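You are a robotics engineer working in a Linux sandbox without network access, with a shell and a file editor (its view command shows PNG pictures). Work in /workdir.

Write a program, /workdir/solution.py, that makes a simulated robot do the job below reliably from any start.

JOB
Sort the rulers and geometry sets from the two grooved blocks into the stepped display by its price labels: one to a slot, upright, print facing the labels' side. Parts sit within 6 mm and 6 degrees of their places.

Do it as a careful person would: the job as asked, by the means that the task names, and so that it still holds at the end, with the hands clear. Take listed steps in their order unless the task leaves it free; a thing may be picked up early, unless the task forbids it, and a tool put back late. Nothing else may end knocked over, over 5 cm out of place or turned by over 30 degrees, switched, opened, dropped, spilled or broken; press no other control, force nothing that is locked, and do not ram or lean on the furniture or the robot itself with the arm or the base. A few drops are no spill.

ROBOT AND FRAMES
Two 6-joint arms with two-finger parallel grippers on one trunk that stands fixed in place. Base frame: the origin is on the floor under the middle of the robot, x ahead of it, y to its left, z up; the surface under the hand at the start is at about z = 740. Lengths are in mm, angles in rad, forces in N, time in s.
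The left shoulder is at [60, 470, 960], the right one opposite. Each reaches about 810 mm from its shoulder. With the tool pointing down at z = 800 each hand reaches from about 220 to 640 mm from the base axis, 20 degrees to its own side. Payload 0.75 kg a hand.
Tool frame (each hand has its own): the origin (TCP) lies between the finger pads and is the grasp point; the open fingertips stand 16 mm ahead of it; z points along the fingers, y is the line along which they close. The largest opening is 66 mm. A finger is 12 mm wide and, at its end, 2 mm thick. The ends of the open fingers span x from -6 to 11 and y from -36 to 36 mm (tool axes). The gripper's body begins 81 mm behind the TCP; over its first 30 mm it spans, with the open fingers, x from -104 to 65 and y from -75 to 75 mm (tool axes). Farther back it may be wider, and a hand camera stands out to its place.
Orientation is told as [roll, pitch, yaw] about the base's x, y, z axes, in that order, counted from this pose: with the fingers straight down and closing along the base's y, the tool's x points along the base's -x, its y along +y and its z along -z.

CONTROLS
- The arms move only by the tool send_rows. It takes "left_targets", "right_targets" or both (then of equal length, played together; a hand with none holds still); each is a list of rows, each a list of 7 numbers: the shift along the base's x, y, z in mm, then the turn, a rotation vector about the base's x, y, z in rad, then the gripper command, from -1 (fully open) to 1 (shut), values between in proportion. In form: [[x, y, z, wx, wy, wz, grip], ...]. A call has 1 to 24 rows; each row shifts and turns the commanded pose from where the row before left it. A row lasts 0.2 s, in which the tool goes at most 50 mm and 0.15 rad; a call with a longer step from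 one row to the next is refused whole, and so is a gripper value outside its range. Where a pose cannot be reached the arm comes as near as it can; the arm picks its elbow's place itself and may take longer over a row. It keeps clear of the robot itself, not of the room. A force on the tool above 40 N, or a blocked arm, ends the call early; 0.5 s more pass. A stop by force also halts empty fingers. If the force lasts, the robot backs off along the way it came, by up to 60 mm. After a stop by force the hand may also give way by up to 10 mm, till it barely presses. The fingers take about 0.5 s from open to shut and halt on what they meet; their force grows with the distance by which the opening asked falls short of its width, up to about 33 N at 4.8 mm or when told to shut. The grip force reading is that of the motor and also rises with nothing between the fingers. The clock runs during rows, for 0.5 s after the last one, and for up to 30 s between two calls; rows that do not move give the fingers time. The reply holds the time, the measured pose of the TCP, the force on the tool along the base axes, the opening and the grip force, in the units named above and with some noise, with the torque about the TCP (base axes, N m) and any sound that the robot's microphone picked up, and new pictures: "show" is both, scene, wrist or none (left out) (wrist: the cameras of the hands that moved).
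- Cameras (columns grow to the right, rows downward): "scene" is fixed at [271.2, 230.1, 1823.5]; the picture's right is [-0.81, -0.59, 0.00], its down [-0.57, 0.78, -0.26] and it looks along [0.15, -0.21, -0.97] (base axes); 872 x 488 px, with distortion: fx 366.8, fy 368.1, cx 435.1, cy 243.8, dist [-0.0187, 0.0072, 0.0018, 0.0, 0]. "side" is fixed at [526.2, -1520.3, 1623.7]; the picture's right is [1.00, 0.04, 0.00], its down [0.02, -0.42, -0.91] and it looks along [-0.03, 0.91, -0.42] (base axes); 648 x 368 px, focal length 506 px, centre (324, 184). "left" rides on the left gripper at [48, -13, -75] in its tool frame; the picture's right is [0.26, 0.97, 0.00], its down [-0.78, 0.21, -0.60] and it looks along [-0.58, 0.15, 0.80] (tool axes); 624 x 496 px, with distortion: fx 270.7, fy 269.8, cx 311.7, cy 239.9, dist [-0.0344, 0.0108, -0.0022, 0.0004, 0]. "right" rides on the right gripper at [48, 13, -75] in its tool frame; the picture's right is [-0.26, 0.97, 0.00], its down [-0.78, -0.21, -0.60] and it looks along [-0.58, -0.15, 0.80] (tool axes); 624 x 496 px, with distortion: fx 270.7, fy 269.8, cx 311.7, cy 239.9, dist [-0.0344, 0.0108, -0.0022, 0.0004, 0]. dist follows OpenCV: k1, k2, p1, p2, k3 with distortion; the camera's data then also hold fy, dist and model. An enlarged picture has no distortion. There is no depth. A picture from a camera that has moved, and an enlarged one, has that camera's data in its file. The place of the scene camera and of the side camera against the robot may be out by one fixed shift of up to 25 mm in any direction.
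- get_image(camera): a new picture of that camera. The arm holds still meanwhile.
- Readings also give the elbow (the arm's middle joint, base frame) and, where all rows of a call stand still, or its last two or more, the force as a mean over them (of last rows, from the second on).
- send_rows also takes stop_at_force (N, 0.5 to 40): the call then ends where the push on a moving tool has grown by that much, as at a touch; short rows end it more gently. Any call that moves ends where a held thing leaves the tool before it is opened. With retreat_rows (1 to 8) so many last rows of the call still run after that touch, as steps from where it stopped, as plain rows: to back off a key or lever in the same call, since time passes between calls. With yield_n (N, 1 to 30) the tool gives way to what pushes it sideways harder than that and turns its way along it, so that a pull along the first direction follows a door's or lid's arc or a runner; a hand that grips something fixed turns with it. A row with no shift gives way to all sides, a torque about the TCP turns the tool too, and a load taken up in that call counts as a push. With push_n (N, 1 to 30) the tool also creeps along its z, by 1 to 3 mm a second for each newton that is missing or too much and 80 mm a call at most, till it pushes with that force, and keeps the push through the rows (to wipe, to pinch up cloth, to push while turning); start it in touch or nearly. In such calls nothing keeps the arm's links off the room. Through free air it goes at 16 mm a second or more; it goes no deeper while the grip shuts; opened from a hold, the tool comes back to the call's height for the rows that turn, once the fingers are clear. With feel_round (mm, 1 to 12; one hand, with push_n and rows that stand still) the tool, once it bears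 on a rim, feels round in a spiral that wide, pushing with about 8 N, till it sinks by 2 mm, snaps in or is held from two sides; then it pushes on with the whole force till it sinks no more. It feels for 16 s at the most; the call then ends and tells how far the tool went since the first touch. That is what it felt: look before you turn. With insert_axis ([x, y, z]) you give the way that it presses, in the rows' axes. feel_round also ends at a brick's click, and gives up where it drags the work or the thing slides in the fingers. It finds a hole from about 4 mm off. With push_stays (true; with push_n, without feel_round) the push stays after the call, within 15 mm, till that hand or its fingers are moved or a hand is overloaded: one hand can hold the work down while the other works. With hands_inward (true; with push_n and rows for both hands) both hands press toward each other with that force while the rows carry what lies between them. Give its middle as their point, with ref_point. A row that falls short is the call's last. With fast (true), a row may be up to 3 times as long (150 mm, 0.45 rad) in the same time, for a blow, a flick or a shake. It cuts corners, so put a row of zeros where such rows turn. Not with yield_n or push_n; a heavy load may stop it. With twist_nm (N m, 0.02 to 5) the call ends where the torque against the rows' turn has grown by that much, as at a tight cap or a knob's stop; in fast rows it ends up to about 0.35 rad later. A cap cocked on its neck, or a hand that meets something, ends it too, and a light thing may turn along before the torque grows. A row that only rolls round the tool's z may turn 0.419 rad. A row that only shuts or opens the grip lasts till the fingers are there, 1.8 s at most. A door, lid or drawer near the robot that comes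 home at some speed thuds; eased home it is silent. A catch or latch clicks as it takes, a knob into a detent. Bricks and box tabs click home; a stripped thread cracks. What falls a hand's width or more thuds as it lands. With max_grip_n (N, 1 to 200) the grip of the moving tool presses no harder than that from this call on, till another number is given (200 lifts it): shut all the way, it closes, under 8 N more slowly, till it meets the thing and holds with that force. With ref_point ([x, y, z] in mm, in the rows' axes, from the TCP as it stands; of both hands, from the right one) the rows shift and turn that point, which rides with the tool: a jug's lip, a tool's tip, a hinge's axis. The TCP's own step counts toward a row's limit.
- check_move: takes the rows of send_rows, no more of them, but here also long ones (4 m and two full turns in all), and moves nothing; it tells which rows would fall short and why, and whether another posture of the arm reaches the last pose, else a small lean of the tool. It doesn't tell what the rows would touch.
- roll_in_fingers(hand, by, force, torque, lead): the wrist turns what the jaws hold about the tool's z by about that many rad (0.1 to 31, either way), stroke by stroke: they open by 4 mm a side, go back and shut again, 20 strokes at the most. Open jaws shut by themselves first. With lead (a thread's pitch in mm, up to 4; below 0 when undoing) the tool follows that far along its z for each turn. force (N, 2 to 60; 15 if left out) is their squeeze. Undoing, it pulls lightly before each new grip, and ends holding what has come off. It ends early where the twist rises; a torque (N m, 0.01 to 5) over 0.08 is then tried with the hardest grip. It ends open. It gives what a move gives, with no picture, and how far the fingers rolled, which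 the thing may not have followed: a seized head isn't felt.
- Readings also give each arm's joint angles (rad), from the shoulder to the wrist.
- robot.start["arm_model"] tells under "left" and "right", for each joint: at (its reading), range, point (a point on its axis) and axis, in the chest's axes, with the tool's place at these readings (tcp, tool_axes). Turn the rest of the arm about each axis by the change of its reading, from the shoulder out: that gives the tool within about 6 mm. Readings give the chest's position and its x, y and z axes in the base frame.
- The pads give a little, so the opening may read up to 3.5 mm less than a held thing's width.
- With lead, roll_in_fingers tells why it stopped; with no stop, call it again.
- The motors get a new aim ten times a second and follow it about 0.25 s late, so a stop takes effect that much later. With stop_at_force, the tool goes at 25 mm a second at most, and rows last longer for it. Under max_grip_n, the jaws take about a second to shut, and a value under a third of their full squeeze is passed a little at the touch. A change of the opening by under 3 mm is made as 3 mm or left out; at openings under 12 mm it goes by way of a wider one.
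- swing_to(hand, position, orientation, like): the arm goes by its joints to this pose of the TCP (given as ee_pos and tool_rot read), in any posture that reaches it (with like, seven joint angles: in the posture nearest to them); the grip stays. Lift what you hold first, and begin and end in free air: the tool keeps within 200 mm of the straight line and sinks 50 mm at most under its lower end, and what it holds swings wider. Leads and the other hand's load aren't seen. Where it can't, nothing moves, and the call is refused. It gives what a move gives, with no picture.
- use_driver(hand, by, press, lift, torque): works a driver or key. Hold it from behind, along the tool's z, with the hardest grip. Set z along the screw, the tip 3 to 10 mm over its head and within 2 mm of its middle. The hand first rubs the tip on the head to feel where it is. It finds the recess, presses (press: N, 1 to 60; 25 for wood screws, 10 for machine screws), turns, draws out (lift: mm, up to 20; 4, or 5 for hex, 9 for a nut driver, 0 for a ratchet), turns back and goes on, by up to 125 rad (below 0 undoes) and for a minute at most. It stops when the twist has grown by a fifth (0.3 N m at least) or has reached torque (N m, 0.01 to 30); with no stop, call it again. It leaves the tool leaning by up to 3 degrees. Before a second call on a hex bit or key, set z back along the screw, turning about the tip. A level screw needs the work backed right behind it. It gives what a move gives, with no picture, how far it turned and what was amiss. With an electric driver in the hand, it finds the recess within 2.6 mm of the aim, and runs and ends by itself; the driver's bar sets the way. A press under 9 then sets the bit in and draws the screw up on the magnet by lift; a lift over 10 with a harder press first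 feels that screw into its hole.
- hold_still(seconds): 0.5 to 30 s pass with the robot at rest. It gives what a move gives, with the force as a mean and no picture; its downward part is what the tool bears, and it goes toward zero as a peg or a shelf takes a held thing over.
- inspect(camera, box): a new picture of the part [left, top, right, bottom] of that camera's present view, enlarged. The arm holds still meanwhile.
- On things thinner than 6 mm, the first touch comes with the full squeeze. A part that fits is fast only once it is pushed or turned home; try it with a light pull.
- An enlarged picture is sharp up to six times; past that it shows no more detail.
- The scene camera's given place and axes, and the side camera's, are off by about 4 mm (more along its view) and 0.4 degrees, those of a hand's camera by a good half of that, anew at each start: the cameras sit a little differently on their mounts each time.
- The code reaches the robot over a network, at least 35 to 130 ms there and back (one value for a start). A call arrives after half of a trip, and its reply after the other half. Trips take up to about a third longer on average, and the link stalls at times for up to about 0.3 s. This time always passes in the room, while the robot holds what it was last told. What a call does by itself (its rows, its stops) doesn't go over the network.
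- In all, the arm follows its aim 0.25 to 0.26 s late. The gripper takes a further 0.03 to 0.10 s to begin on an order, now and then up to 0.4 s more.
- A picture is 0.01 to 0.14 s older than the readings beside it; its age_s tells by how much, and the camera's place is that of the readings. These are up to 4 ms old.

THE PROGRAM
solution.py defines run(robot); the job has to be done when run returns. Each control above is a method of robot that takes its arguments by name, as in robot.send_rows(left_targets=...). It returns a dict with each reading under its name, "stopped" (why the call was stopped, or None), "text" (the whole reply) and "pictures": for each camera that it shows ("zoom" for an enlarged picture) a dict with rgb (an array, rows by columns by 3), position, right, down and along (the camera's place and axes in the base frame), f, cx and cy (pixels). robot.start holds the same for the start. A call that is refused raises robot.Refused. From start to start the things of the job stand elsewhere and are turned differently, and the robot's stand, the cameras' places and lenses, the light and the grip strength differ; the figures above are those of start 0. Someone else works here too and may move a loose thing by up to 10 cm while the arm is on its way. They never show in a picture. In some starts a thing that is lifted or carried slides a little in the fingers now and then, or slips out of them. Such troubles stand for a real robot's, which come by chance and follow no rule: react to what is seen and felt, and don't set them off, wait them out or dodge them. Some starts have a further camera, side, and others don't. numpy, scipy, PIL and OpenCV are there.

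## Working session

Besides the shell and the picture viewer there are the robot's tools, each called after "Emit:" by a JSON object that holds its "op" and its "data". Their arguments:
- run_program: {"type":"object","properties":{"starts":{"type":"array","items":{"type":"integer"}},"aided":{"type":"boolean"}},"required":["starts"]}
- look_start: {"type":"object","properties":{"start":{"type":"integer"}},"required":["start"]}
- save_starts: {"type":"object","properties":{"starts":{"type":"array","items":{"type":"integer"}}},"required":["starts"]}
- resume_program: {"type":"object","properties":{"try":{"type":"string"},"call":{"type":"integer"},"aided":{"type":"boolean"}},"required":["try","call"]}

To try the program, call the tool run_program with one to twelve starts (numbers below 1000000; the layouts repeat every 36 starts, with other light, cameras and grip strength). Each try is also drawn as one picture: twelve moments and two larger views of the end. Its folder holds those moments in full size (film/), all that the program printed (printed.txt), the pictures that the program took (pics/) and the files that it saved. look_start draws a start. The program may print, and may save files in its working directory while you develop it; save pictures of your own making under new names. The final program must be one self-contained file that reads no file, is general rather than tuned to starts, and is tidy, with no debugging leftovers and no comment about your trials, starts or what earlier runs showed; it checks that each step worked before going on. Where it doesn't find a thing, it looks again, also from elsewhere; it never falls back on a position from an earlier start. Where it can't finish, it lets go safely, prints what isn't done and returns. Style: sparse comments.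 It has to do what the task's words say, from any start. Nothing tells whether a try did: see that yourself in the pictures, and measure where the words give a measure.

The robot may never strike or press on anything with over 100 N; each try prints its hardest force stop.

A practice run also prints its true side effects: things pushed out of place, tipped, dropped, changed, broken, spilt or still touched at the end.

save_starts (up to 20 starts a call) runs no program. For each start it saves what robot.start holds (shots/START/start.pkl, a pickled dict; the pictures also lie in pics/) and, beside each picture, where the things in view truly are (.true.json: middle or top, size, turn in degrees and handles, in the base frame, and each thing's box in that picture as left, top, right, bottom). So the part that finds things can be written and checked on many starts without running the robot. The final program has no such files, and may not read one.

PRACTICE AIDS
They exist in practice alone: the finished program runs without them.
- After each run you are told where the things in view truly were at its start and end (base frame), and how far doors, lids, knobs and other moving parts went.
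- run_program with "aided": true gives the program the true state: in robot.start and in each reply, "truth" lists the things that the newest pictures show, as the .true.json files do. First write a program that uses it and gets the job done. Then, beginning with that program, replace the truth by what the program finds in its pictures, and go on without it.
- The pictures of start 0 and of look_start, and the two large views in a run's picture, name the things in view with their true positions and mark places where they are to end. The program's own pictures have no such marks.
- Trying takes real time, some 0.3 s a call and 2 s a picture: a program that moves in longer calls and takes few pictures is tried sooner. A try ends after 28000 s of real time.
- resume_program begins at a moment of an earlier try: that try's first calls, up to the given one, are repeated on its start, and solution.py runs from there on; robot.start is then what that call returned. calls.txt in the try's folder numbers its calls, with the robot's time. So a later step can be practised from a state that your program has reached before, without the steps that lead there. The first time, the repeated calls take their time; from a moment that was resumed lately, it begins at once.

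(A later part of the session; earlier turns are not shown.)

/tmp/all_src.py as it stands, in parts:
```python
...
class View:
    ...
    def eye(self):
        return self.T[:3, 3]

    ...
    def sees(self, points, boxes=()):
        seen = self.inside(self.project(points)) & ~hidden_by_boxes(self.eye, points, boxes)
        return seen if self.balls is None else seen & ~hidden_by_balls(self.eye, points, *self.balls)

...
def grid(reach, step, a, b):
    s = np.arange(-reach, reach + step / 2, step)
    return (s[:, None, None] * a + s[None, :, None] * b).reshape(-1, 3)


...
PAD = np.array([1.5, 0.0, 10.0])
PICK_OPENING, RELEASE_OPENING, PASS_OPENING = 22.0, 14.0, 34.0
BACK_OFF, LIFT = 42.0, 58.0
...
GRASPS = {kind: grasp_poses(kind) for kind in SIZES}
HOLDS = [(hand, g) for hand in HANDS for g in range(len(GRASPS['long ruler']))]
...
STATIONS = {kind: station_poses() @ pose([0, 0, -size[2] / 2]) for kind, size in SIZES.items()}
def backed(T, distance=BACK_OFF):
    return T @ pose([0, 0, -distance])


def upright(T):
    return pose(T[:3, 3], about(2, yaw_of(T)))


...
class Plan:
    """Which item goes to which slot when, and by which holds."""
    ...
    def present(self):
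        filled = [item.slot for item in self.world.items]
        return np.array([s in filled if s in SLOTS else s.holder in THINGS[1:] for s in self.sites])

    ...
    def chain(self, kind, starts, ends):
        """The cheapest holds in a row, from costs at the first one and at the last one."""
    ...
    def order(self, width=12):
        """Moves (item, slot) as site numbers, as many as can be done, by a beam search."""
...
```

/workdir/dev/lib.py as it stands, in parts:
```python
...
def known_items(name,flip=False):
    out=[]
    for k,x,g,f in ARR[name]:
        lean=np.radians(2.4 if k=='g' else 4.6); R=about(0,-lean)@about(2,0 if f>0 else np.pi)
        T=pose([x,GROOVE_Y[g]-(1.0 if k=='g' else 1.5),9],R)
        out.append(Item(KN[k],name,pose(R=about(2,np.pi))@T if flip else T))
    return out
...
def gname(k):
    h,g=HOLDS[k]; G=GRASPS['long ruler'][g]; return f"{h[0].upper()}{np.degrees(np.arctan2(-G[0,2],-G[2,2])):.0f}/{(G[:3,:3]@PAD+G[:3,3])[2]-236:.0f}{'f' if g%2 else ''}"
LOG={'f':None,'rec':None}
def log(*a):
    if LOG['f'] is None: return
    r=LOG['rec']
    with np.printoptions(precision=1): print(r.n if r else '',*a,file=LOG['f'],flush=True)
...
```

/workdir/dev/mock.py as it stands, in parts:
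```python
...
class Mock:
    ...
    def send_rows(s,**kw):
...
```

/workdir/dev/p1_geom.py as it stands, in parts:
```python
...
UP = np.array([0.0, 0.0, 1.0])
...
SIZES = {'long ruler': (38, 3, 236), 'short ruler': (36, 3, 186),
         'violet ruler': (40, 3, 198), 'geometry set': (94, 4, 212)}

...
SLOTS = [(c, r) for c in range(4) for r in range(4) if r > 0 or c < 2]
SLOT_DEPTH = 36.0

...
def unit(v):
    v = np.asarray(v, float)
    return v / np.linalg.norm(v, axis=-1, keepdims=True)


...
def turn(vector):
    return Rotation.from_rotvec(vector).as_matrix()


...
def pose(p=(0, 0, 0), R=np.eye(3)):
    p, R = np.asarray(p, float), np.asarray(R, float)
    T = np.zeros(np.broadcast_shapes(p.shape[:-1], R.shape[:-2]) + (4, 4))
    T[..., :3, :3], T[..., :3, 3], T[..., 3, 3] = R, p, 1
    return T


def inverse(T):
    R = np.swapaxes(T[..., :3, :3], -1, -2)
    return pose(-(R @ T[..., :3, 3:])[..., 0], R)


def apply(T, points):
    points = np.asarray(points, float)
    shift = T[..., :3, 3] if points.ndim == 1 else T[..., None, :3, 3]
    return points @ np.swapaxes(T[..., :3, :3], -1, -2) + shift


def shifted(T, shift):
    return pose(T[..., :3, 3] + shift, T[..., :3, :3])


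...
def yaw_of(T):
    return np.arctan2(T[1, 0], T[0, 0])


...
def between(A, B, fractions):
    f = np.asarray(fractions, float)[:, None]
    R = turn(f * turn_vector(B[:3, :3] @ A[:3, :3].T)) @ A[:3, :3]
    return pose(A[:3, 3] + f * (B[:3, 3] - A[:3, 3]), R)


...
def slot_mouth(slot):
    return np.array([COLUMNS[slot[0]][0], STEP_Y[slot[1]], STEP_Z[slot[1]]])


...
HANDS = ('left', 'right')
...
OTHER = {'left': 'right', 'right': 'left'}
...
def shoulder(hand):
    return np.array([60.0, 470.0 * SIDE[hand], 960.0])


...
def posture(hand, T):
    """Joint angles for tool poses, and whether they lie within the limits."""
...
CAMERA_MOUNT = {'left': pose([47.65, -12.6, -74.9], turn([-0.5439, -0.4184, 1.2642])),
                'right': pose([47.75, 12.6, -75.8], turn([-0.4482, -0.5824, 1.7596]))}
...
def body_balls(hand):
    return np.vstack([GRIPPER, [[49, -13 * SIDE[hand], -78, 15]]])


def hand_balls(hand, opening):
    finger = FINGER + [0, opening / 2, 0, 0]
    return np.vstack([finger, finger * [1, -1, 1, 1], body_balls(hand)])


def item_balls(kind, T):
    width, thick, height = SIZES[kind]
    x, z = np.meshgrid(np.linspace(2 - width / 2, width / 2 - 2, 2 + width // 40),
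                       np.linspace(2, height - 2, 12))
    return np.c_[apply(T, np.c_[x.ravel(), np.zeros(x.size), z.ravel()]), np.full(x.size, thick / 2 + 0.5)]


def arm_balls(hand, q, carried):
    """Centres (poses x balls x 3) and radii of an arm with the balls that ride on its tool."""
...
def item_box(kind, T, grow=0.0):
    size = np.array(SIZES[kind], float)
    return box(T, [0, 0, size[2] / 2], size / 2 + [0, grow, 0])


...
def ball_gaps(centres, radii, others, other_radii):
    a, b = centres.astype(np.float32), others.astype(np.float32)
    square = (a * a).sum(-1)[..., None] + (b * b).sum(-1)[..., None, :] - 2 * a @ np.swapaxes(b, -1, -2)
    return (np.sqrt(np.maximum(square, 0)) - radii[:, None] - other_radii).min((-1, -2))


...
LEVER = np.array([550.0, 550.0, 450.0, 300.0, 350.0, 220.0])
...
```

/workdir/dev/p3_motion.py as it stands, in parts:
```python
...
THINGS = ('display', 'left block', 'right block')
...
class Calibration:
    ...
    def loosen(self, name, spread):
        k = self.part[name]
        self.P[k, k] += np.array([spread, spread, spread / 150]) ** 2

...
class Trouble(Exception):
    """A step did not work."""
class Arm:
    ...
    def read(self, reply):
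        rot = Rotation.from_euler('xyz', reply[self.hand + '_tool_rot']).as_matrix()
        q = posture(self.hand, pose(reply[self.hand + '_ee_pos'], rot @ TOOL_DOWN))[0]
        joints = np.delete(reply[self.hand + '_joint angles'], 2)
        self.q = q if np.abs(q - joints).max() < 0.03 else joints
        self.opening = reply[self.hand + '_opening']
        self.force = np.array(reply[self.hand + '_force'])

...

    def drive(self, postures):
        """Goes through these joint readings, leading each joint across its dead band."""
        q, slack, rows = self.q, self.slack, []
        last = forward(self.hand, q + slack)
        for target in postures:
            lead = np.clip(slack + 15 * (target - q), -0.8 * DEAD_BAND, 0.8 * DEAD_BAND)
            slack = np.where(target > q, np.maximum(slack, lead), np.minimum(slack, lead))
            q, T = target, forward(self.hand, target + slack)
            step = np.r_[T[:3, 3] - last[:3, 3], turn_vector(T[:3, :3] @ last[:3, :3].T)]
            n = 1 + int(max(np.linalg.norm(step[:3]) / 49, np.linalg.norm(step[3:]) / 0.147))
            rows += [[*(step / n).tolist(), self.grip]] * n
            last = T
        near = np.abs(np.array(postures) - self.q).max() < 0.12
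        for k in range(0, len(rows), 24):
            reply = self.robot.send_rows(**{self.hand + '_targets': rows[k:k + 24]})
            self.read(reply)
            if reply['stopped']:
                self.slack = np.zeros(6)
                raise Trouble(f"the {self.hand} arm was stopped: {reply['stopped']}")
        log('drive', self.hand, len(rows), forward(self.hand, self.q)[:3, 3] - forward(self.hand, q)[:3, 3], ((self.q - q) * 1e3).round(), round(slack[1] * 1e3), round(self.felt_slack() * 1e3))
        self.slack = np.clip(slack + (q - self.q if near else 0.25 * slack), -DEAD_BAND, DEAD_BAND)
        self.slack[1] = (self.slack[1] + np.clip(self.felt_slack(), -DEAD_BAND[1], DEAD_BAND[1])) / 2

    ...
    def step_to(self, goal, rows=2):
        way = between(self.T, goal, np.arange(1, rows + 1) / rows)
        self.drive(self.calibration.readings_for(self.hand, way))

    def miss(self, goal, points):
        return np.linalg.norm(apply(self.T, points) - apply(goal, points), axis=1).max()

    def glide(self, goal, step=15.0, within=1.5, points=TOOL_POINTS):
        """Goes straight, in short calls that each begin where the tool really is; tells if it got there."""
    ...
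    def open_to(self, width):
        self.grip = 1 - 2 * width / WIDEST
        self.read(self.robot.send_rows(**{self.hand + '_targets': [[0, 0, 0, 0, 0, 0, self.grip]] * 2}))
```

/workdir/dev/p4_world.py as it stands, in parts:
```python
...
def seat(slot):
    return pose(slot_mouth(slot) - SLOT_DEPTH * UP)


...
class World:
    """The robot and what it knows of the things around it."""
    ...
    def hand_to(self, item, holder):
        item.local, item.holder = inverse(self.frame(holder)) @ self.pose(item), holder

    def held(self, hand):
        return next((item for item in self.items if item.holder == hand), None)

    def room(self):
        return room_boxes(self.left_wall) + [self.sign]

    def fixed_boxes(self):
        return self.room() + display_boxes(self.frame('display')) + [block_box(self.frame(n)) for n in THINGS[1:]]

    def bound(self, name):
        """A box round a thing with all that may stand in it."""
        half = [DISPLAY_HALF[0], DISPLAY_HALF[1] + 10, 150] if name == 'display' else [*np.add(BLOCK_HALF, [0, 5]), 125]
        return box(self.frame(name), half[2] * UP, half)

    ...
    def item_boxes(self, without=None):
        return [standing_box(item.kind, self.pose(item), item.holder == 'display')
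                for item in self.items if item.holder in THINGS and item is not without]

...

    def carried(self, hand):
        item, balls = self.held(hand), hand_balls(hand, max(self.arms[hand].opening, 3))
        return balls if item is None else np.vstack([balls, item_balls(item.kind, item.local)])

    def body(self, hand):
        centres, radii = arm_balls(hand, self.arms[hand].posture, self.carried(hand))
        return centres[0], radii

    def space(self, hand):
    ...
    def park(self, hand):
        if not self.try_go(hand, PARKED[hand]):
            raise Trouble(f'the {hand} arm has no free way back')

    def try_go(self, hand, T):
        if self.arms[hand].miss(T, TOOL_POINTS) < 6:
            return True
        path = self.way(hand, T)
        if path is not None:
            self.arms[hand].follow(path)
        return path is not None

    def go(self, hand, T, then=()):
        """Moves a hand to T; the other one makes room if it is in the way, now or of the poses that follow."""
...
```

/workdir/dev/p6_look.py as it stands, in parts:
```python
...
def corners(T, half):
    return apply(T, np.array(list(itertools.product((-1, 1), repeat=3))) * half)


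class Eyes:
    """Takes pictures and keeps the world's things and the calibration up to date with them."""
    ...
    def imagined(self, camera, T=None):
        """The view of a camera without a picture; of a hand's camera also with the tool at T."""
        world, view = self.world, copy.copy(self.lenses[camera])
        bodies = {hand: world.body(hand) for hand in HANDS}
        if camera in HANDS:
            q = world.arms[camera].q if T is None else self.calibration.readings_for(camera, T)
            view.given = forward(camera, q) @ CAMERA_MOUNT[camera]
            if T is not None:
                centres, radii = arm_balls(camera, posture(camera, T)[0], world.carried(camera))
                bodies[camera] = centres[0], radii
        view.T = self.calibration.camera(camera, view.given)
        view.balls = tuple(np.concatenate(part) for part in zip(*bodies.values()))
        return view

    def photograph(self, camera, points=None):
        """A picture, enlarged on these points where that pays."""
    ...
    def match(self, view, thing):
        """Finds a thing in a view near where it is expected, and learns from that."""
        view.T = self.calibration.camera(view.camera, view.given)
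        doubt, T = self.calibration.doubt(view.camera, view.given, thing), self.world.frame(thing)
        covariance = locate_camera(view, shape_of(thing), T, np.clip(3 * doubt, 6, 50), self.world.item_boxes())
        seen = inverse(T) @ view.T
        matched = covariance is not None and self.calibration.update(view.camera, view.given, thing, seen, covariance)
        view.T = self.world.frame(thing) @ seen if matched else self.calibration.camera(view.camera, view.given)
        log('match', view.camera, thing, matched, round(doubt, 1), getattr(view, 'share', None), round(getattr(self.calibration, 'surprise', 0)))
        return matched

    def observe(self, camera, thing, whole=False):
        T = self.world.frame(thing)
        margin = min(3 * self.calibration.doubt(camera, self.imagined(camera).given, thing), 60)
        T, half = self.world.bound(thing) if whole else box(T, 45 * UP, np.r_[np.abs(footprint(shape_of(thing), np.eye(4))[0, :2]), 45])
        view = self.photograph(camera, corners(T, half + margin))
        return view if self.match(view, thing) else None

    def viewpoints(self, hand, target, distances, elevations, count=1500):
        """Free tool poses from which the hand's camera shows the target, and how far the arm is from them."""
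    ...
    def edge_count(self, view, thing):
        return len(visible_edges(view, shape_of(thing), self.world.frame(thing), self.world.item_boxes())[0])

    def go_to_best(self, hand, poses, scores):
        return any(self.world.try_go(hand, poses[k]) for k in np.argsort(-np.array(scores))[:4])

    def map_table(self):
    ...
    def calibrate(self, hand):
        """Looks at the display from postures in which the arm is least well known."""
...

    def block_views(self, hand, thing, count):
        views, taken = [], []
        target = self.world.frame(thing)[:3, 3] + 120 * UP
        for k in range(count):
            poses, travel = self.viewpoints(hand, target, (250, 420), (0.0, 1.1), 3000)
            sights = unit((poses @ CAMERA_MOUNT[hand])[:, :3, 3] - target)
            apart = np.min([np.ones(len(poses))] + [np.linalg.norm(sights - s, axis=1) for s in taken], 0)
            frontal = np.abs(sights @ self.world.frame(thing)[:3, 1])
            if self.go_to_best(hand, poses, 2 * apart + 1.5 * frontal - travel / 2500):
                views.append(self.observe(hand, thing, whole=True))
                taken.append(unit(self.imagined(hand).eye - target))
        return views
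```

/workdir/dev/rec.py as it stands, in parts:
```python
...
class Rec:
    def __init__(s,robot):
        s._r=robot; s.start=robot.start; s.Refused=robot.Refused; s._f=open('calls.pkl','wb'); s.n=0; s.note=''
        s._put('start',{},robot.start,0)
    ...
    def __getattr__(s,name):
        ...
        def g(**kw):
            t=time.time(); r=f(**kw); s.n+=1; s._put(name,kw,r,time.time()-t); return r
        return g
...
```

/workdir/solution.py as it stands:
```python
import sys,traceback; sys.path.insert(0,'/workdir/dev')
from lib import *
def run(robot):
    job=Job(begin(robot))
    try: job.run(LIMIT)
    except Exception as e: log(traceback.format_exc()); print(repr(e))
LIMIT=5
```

```bash
cd /workdir/dev; python - <<'E'
import re
def sub(f,a,b,n=1):
    s=open(f).read(); assert a in s,(f,a); open(f,'w').write(s.replace(a,b) if n==0 else s.replace(a,b,n))
sub('p1_geom.py','SLOT_DEPTH = 36.0','SLOT_DEPTH = 44.0')
sub('p4_world.py','''    def carried(self, hand):
        item, balls = self.held(hand), hand_balls(hand, max(self.arms[hand].opening, 3))
        return balls if item is None else np.vstack([balls, item_balls(item.kind, item.local)])

    def body(self, hand):
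        centres, radii = arm_balls(hand, self.arms[hand].posture, self.carried(hand))
        return centres[0], radii
''','''    def screens(self, without=None):
        """The items, as boxes that hide what lies behind them."""
        return [item_box(item.kind, self.pose(item), 1.0) for item in self.items if item is not without]

    def carried(self, hand, bare=False):
        item, balls = self.held(hand), hand_balls(hand, max(self.arms[hand].opening, 3))
        return balls if item is None or bare else np.vstack([balls, item_balls(item.kind, item.local)])

    def body(self, hand, T=None, bare=False):
        """An arm's balls, as it stands or with its tool at T."""
        q = self.arms[hand].posture if T is None else posture(hand, T)[0]
        centres, radii = arm_balls(hand, q, self.carried(hand, bare))
        return centres[0], radii
''')
sub('p6_look.py','''        bodies = {hand: world.body(hand) for hand in HANDS}
''','''        bodies = [world.body(hand, T if hand == camera else None, bare=True) for hand in HANDS]
''')
sub('p6_look.py','''            if T is not None:
                centres, radii = arm_balls(camera, posture(camera, T)[0], world.carried(camera))
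                bodies[camera] = centres[0], radii
''','')
sub('p6_look.py','zip(*bodies.values())','zip(*bodies)')
sub('p6_look.py','self.world.item_boxes()','self.world.screens()',0)
sub('p3_motion.py','''    def miss(self, goal, points):''','''    def shift(self, shift):
        """Shifts the commanded pose by itself, wherever the tool is."""
        self.send([[*(np.asarray(shift) / 2).tolist(), 0, 0, 0, self.grip]] * 2)

    def miss(self, goal, points):''')
sub('p3_motion.py','''        for k in range(0, len(rows), 24):
            reply = self.robot.send_rows(**{self.hand + '_targets': rows[k:k + 24]})
            self.read(reply)
            if reply['stopped']:
                self.slack = np.zeros(6)
                raise Trouble(f"the {self.hand} arm was stopped: {reply['stopped']}")
''','''        for k in range(0, len(rows), 24):
            self.send(rows[k:k + 24])
''')
sub('p3_motion.py','''    def drive(self, postures):''','''    def send(self, rows):
        reply = self.robot.send_rows(**{self.hand + '_targets': rows})
        self.read(reply)
        if reply['stopped']:
            self.slack = np.zeros(6)
            raise Trouble(f"the {self.hand} arm was stopped: {reply['stopped']}")

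    def drive(self, postures):''')
sub('p3_motion.py','''        self.read(self.robot.send_rows(**{self.hand + '_targets': [[0, 0, 0, 0, 0, 0, self.grip]] * 2}))''','''        self.send([[0, 0, 0, 0, 0, 0, self.grip]] * 2)''')
s=open('p6_look.py').read()
s=s[:s.index('    def block_views')]+'''    def block_views(self, hand, thing, count, taken):
        """Pictures of a block from sides as far apart as can be had."""
        views, frame = [], self.world.frame(thing)
        target = frame[:3, 3] + 135 * UP
        outline = corners(*self.world.bound(thing))
        for _ in range(count):
            poses, travel = self.viewpoints(hand, target, (300, 650), (0.05, 0.95), 4000)
            sights = unit((poses @ CAMERA_MOUNT[hand])[:, :3, 3] - target)
            apart = np.min([np.full(len(poses), 0.7)] + [np.linalg.norm(sights - s, axis=1) for s in taken], 0)
            scores = 3 * apart + 2 * np.minimum(np.abs(sights @ frame[:3, 1]), 0.75) - travel / 3000
            best = np.argsort(-scores)[:40]
            shown = [self.imagined(hand, T).sees(outline, self.world.room()[-1:]).mean() for T in poses[best]]
            if self.go_to_best(hand, poses[best], scores[best] + 3 * np.array(shown)):
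                view = self.photograph(hand, outline)
                self.match(view, thing)
                views.append(view)
                taken.append(unit(view.eye - target))
        return views

    def face(self, hand, item, taken=(), heights=(0.0, 1.0), side=0):
        """Brings a hand's camera before an item's face, away from the sights already taken."""
        world, T = self.world, self.world.pose(item)
        width, _, height = SIZES[item.kind]
        points = apply(T, [[x * width / 2, 0, z * height] for x in (-1, 0, 1) for z in np.linspace(*heights, 8)])
        middle = points.mean(0)
        poses, travel = self.viewpoints(hand, middle, (190, 560), (-0.3, 1.2), 5000)
        sights = (poses @ CAMERA_MOUNT[hand])[:, :3, 3] - middle
        far, sights = np.linalg.norm(sights, axis=1), unit(sights)
        apart = np.min([np.full(len(poses), 0.5)] + [np.linalg.norm(sights - s, axis=1) for s in taken], 0)
        frontal = np.abs(sights @ T[:3, 1]) if not side else side * sights @ T[:3, 1]
        scores = 4 * np.minimum(frontal, 0.85) + 3 * apart - travel / 2500 - far / 1000
        best = np.argsort(-scores)[:60]
        boxes = world.screens(item) + world.fixed_boxes()[7:]
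        shown = np.array([self.imagined(hand, T).sees(points, boxes).mean() for T in poses[best]])
        if self.go_to_best(hand, poses[best], scores[best] + 5 * shown):
            sight = unit(self.imagined(hand).eye - middle)
            log('face', hand, len(poses), round(sight @ T[:3, 1], 2), round(self.imagined(hand).sees(points, boxes).mean(), 2))
            return sight

    def portrait(self, camera, item, heights=(0.0, 1.0), margin=12.0):
        width, _, height = SIZES[item.kind]
        low, high = np.array(heights) * height + [-margin, margin]
        return self.photograph(camera, apply(self.world.pose(item), [[s * (width / 2 + margin), 0, z]
                                                                     for s in (-1, 1) for z in (low, high)]))
'''
open('p6_look.py','w').write(s)
E
cat > p7_job.py <<'E'
# ---------------------------------------------------------------- the job

HOVER = 28.0
PLAY = np.array([2.8, 2.3])


class Job:
    def __init__(self, robot):
        self.world = World(robot)
        self.eyes = Eyes(self.world)
        self.plan = None

    def grip(self, arm, item):
        arm.open_to(0)
        log('grip', arm.hand, item.kind, arm.opening)
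        if arm.opening > 6 or (arm.opening < 0.8 and item.kind != 'violet ruler'):
            raise Trouble(f'the {item.kind} is not between the fingers')
        self.world.hand_to(item, arm.hand)
        # The pads centre the item and square it up.
        pad = apply(inverse(item.local), PAD) * [1, 0, 1]
        normal = item.local[:3, 1] * np.sign(item.local[1, 1])
        R = turn(np.cross(normal, [0, 1, 0])) @ item.local[:3, :3]
        item.local = pose(PAD - R @ pad, R)

    def pick(self, item, hold):
        world, (hand, g), block = self.world, HOLDS[hold], item.holder
        arm, standing = world.arms[hand], world.pose(item)
        at = standing @ GRASPS[item.kind][g]
        arm.open_to(PICK_OPENING)
        world.go(hand, backed(at), [at])
        arm.glide(backed(at, 30))
        if self.eyes.edge_count(self.eyes.imagined(hand), block) > 70:
            self.eyes.observe(hand, block)
            standing = world.pose(item)
            at = standing @ GRASPS[item.kind][g]
        log('arrived', arm.glide(at, 11))
        self.grip(arm, item)
        straight = upright(standing) @ inverse(item.local)
        arm.glide(shifted(straight, 8 * UP), 8, 3)
        arm.glide(shifted(straight, LIFT * UP), 13, 3)
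        self.world.calibration.loosen(block, 0.7)

    def station(self, item, holds):
        """The handiest place in free air for an item under one hold, or two."""
        stations, costs = STATIONS[item.kind], self.plan.stations[item.kind][holds].sum(0)
        hands = [HOLDS[hold][0] for hold in holds]
        qs = [posture(hand, stations @ GRASPS[item.kind][g])[0] for hand, g in (HOLDS[hold] for hold in holds)]
        for hand, q in zip(hands, qs):
            costs = costs + np.linalg.norm((q - self.world.arms[hand].posture) * LEVER, axis=1) / 3000
        costs = costs + 0.3 * (1 - stations[:, 2, 2])
        if len(holds) == 1:
            toward = unit(shoulder(OTHER[hands[0]]) + [250, 0, 200] - apply(stations, 100 * UP))
            costs = costs - 0.5 * np.abs((toward * stations[:, :3, 1]).sum(1))
        for k in np.argsort(costs)[:np.isfinite(costs).sum()]:
            bodies = [arm_balls(hand, q[k], body_balls(hand)) for hand, q in zip(hands, qs)]
            if len(holds) == 1 or ball_gaps(*bodies[0], bodies[1][0][0], bodies[1][1])[0] > 20:
                return stations[k]
        raise Trouble('there is no free place for the item')

    def show(self, item, holds):
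        world, eyes, hand = self.world, self.eyes, item.holder
        world.go(hand, self.station(item, holds) @ inverse(item.local))
        for side in (-1, 1):
            if eyes.face(OTHER[hand], item, side=side) is not None:
                eyes.portrait(OTHER[hand], item)
                dev_truth(world, item)
                if dev_first(item.kind, side):
                    eyes.portrait(OTHER[hand], item, (0, 0.5), 5)
                    eyes.portrait(OTHER[hand], item, (0.5, 1), 5)

    def hand_over(self, item, old, new):
        world, (giving, _), (taking, g) = self.world, HOLDS[old], HOLDS[new]
        giver, taker = world.arms[giving], world.arms[taking]
        taker.open_to(PASS_OPENING)
        at = world.pose(item) @ GRASPS[item.kind][g]
        if not world.try_go(taking, backed(at, BACK_OFF + 15)):
            raise Trouble(f'the {taking} arm has no free way')
        taker.glide(backed(at, 40))
        log('arrived', taker.glide(at, 14, 1.0))
        self.grip(taker, item)
        giver.open_to(PASS_OPENING)
        giver.glide(backed(giver.T, BACK_OFF + 15), 20, 6)

    def foot(self, item, slot):
        """Where an item's foot is, from the mouth of a slot."""
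        return (inverse(self.world.frame('display')) @ self.world.pose(item))[:3, 3] - slot_mouth(slot)

    def over(self, item, slot, height, aside=(0, 0)):
        """The tool's pose with the item's foot at this height over the mouth of a slot."""
        return self.world.frame('display') @ pose(slot_mouth(slot) + [*aside, height]) @ inverse(item.local)

    def lower(self, item, slot, aside):
        """Lowers an item into a slot; tells whether it went in. If not, it ends over the slot again."""
        arm, pressed = self.world.arms[item.holder], 0.0
        for _ in range(25):
            height = self.foot(item, slot)[2]
            log('foot', self.foot(item, slot), round(pressed, 1))
            if height < 4.5 - SLOT_DEPTH or pressed > 7:
                break
            step = min(9 if height < -12 else 6, height + SLOT_DEPTH - 2.5)
            gain = 0 if -4 < height < 5 else 0.5
            arm.step_to(between(shifted(arm.T, -step * UP), self.over(item, slot, height - step, aside), [gain])[0])
            lost = step - height + self.foot(item, slot)[2]
            pressed = pressed + lost if lost > 0.4 * step and height < 10 else 0.0
        missed = self.foot(item, slot)
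        if pressed:
            arm.shift(pressed * UP)
        if missed[2] < 12 - SLOT_DEPTH:
            return None
        arm.glide(shifted(arm.T, (6 - missed[2]) * UP), 10, 4)
        arm.glide(self.over(item, slot, HOVER), 12, 3)
        return missed[:2]

    def place(self, item, slot):
        world, eyes, hand = self.world, self.eyes, item.holder
        arm, watcher = world.arms[hand], OTHER[hand]
        world.go(hand, self.over(item, slot, HOVER), [self.over(item, slot, -SLOT_DEPTH)])
        if eyes.face(watcher, item, heights=(0, 0.8)) is not None:
            eyes.observe(watcher, 'display')
            eyes.portrait(watcher, item)
            dev_truth(world, item)
        errors = grid(6, 0.5, *np.eye(3)[:2])[:, :2]
        belief = np.exp(-0.5 * (errors ** 2).sum(1) / 1.5 ** 2)

        def fits(aside):
            return (1 / (1 + np.exp((np.abs(aside[..., None, :] - errors) - PLAY) / 0.4))).prod(-1)

        for _ in range(7):
            aside = errors[(fits(errors) @ belief).argmax()]
            arm.glide(self.over(item, slot, HOVER - 4, aside), 8, 3)
            missed = self.lower(item, slot, aside)
            if missed is None:
                break
            log('MISSED', missed, aside)
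            belief *= 1.02 - fits(missed)
        else:
            raise Trouble(f'the {item.kind} does not go into its slot')
        eyes.portrait(watcher, item)
        arm.open_to(RELEASE_OPENING)
        item.holder, item.local, item.slot = 'display', seat(slot), slot
        arm.glide(backed(arm.T), 14, 4)
        world.calibration.loosen('display', 0.7)
        eyes.observe(watcher, 'display', whole=True)

    def run(self, limit=14):
        world, eyes = self.world, self.eyes
        eyes.map_table()
        for thing in THINGS[1:]:
            eyes.observe('scene', thing, whole=True)
        taken = {thing: [] for thing in THINGS}
        for hand in HANDS:
            eyes.calibrate(hand)
            eyes.block_views(hand, hand + ' block', 6, taken[hand + ' block'])
            eyes.block_views(hand, OTHER[hand] + ' block', 2, taken[OTHER[hand] + ' block'])
            world.park(hand)
        for name in THINGS[1:]:
            world.items += known_items(name, np.sin(yaw_of(world.frame(name))) > 0)
        world.unexplored = []
        plan = self.plan = Plan(world)
        for i, j in plan.order()[0][:limit]:
            item, slot, costs = plan.sites[i], plan.sites[j], plan.costs(plan.present())
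            holds = plan.chain(item.kind, costs[i], costs[j])
            log('MOVE', item.kind, i, slot, [gname(h) for h in holds])
            self.pick(item, holds[0])
            if len(holds) == 1:
                self.show(item, holds)
            for old, new in zip(holds, holds[1:]):
                self.show(item, [old, new])
                self.hand_over(item, old, new)
            self.place(item, slot)
        for hand in HANDS:
            world.park(hand)
E
cat >> lib.py <<'E'
_FIRST={}
def dev_first(*k):
    _FIRST[k]=_FIRST.get(k,0)+1; return _FIRST[k]<=1
def dev_truth(w,item):
    t=getattr(LOG['rec'],'truth',None)
    if not t: return
    t=t['things'] if isinstance(t,dict) else t
    c=apply(w.pose(item),[0,0,SIZES[item.kind][2]/2]); k=[x for x in t if x['name']==item.kind]
    if k:
        x=min(k,key=lambda x:np.linalg.norm(c-x['centre'])); log('truth',item.kind,(np.array(x['centre'])-c)@w.pose(item)[:3,:3],x['yaw'],x['tilt'],{a:b for a,b in x.items() if a not in('name','centre','size','yaw','tilt','box')})
E
sed -i 's/r=f(\*\*kw); s.n+=1;/r=f(**kw); s.n+=1; s.truth=r.get("truth") or s.truth;/; s/s.n=0; s.note/s.n=0; s.truth=None; s.note/' rec.py
python mock.py 10 13; grep -c . /tmp/mk/log10.txt; grep -E "face|MISS" /tmp/mk/log10.txt | awk '{printf "%s %s %s|",$4,$5,$6}'
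```

```text
10 placed 14 sim 1500 calls 675 pics 143 cpu 26
13 placed 14 sim 1396 calls 634 pics 125 cpu 23
886
425 0.17 0.96|421 0.97 0.96|340 -0.86 1.0|521 0.36 0.92|486 0.91 1.0|398 -0.87 1.0|462 0.12 0.96|394 0.91 0.96|402 -0.86 1.0|511 -0.23 0.92|477 0.89 1.0|420 -0.83 0.79|515 -0.9 0.92|515 0.04 0.92|357 -0.69 1.0|370 -0.95 0.92|385 0.44 0.92|281 -0.76 0.96|468 0.2 0.96|464 0.99 0.96|566 -0.9 0.96|411 -0.32 0.79|427 0.9 0.96|300 -0.65 0.96|486 -0.86 0.92|562 0.01 0.96|548 -0.96 1.0|419 0.03 0.96|434 0.95 0.96|261 -0.67 1.0|254 0.67 1.0|465 -0.84 0.79|452 0.25 0.96|514 0.87 0.92|634 -0.9 1.0|526 -0.91 0.96|506 -0.29 0.96|529 -0.88 0.54|293 0.27 1.0|268 0.89 0.96|462 -0.88 0.58|430 -0.98 0.96|431 0.43 0.96|455 -0.83 0.83|
```

```bash
cd /workdir; sed 's/LIMIT=5/LIMIT=14/' dev/stub_job.txt > solution.py
```

```text
(no output)
```

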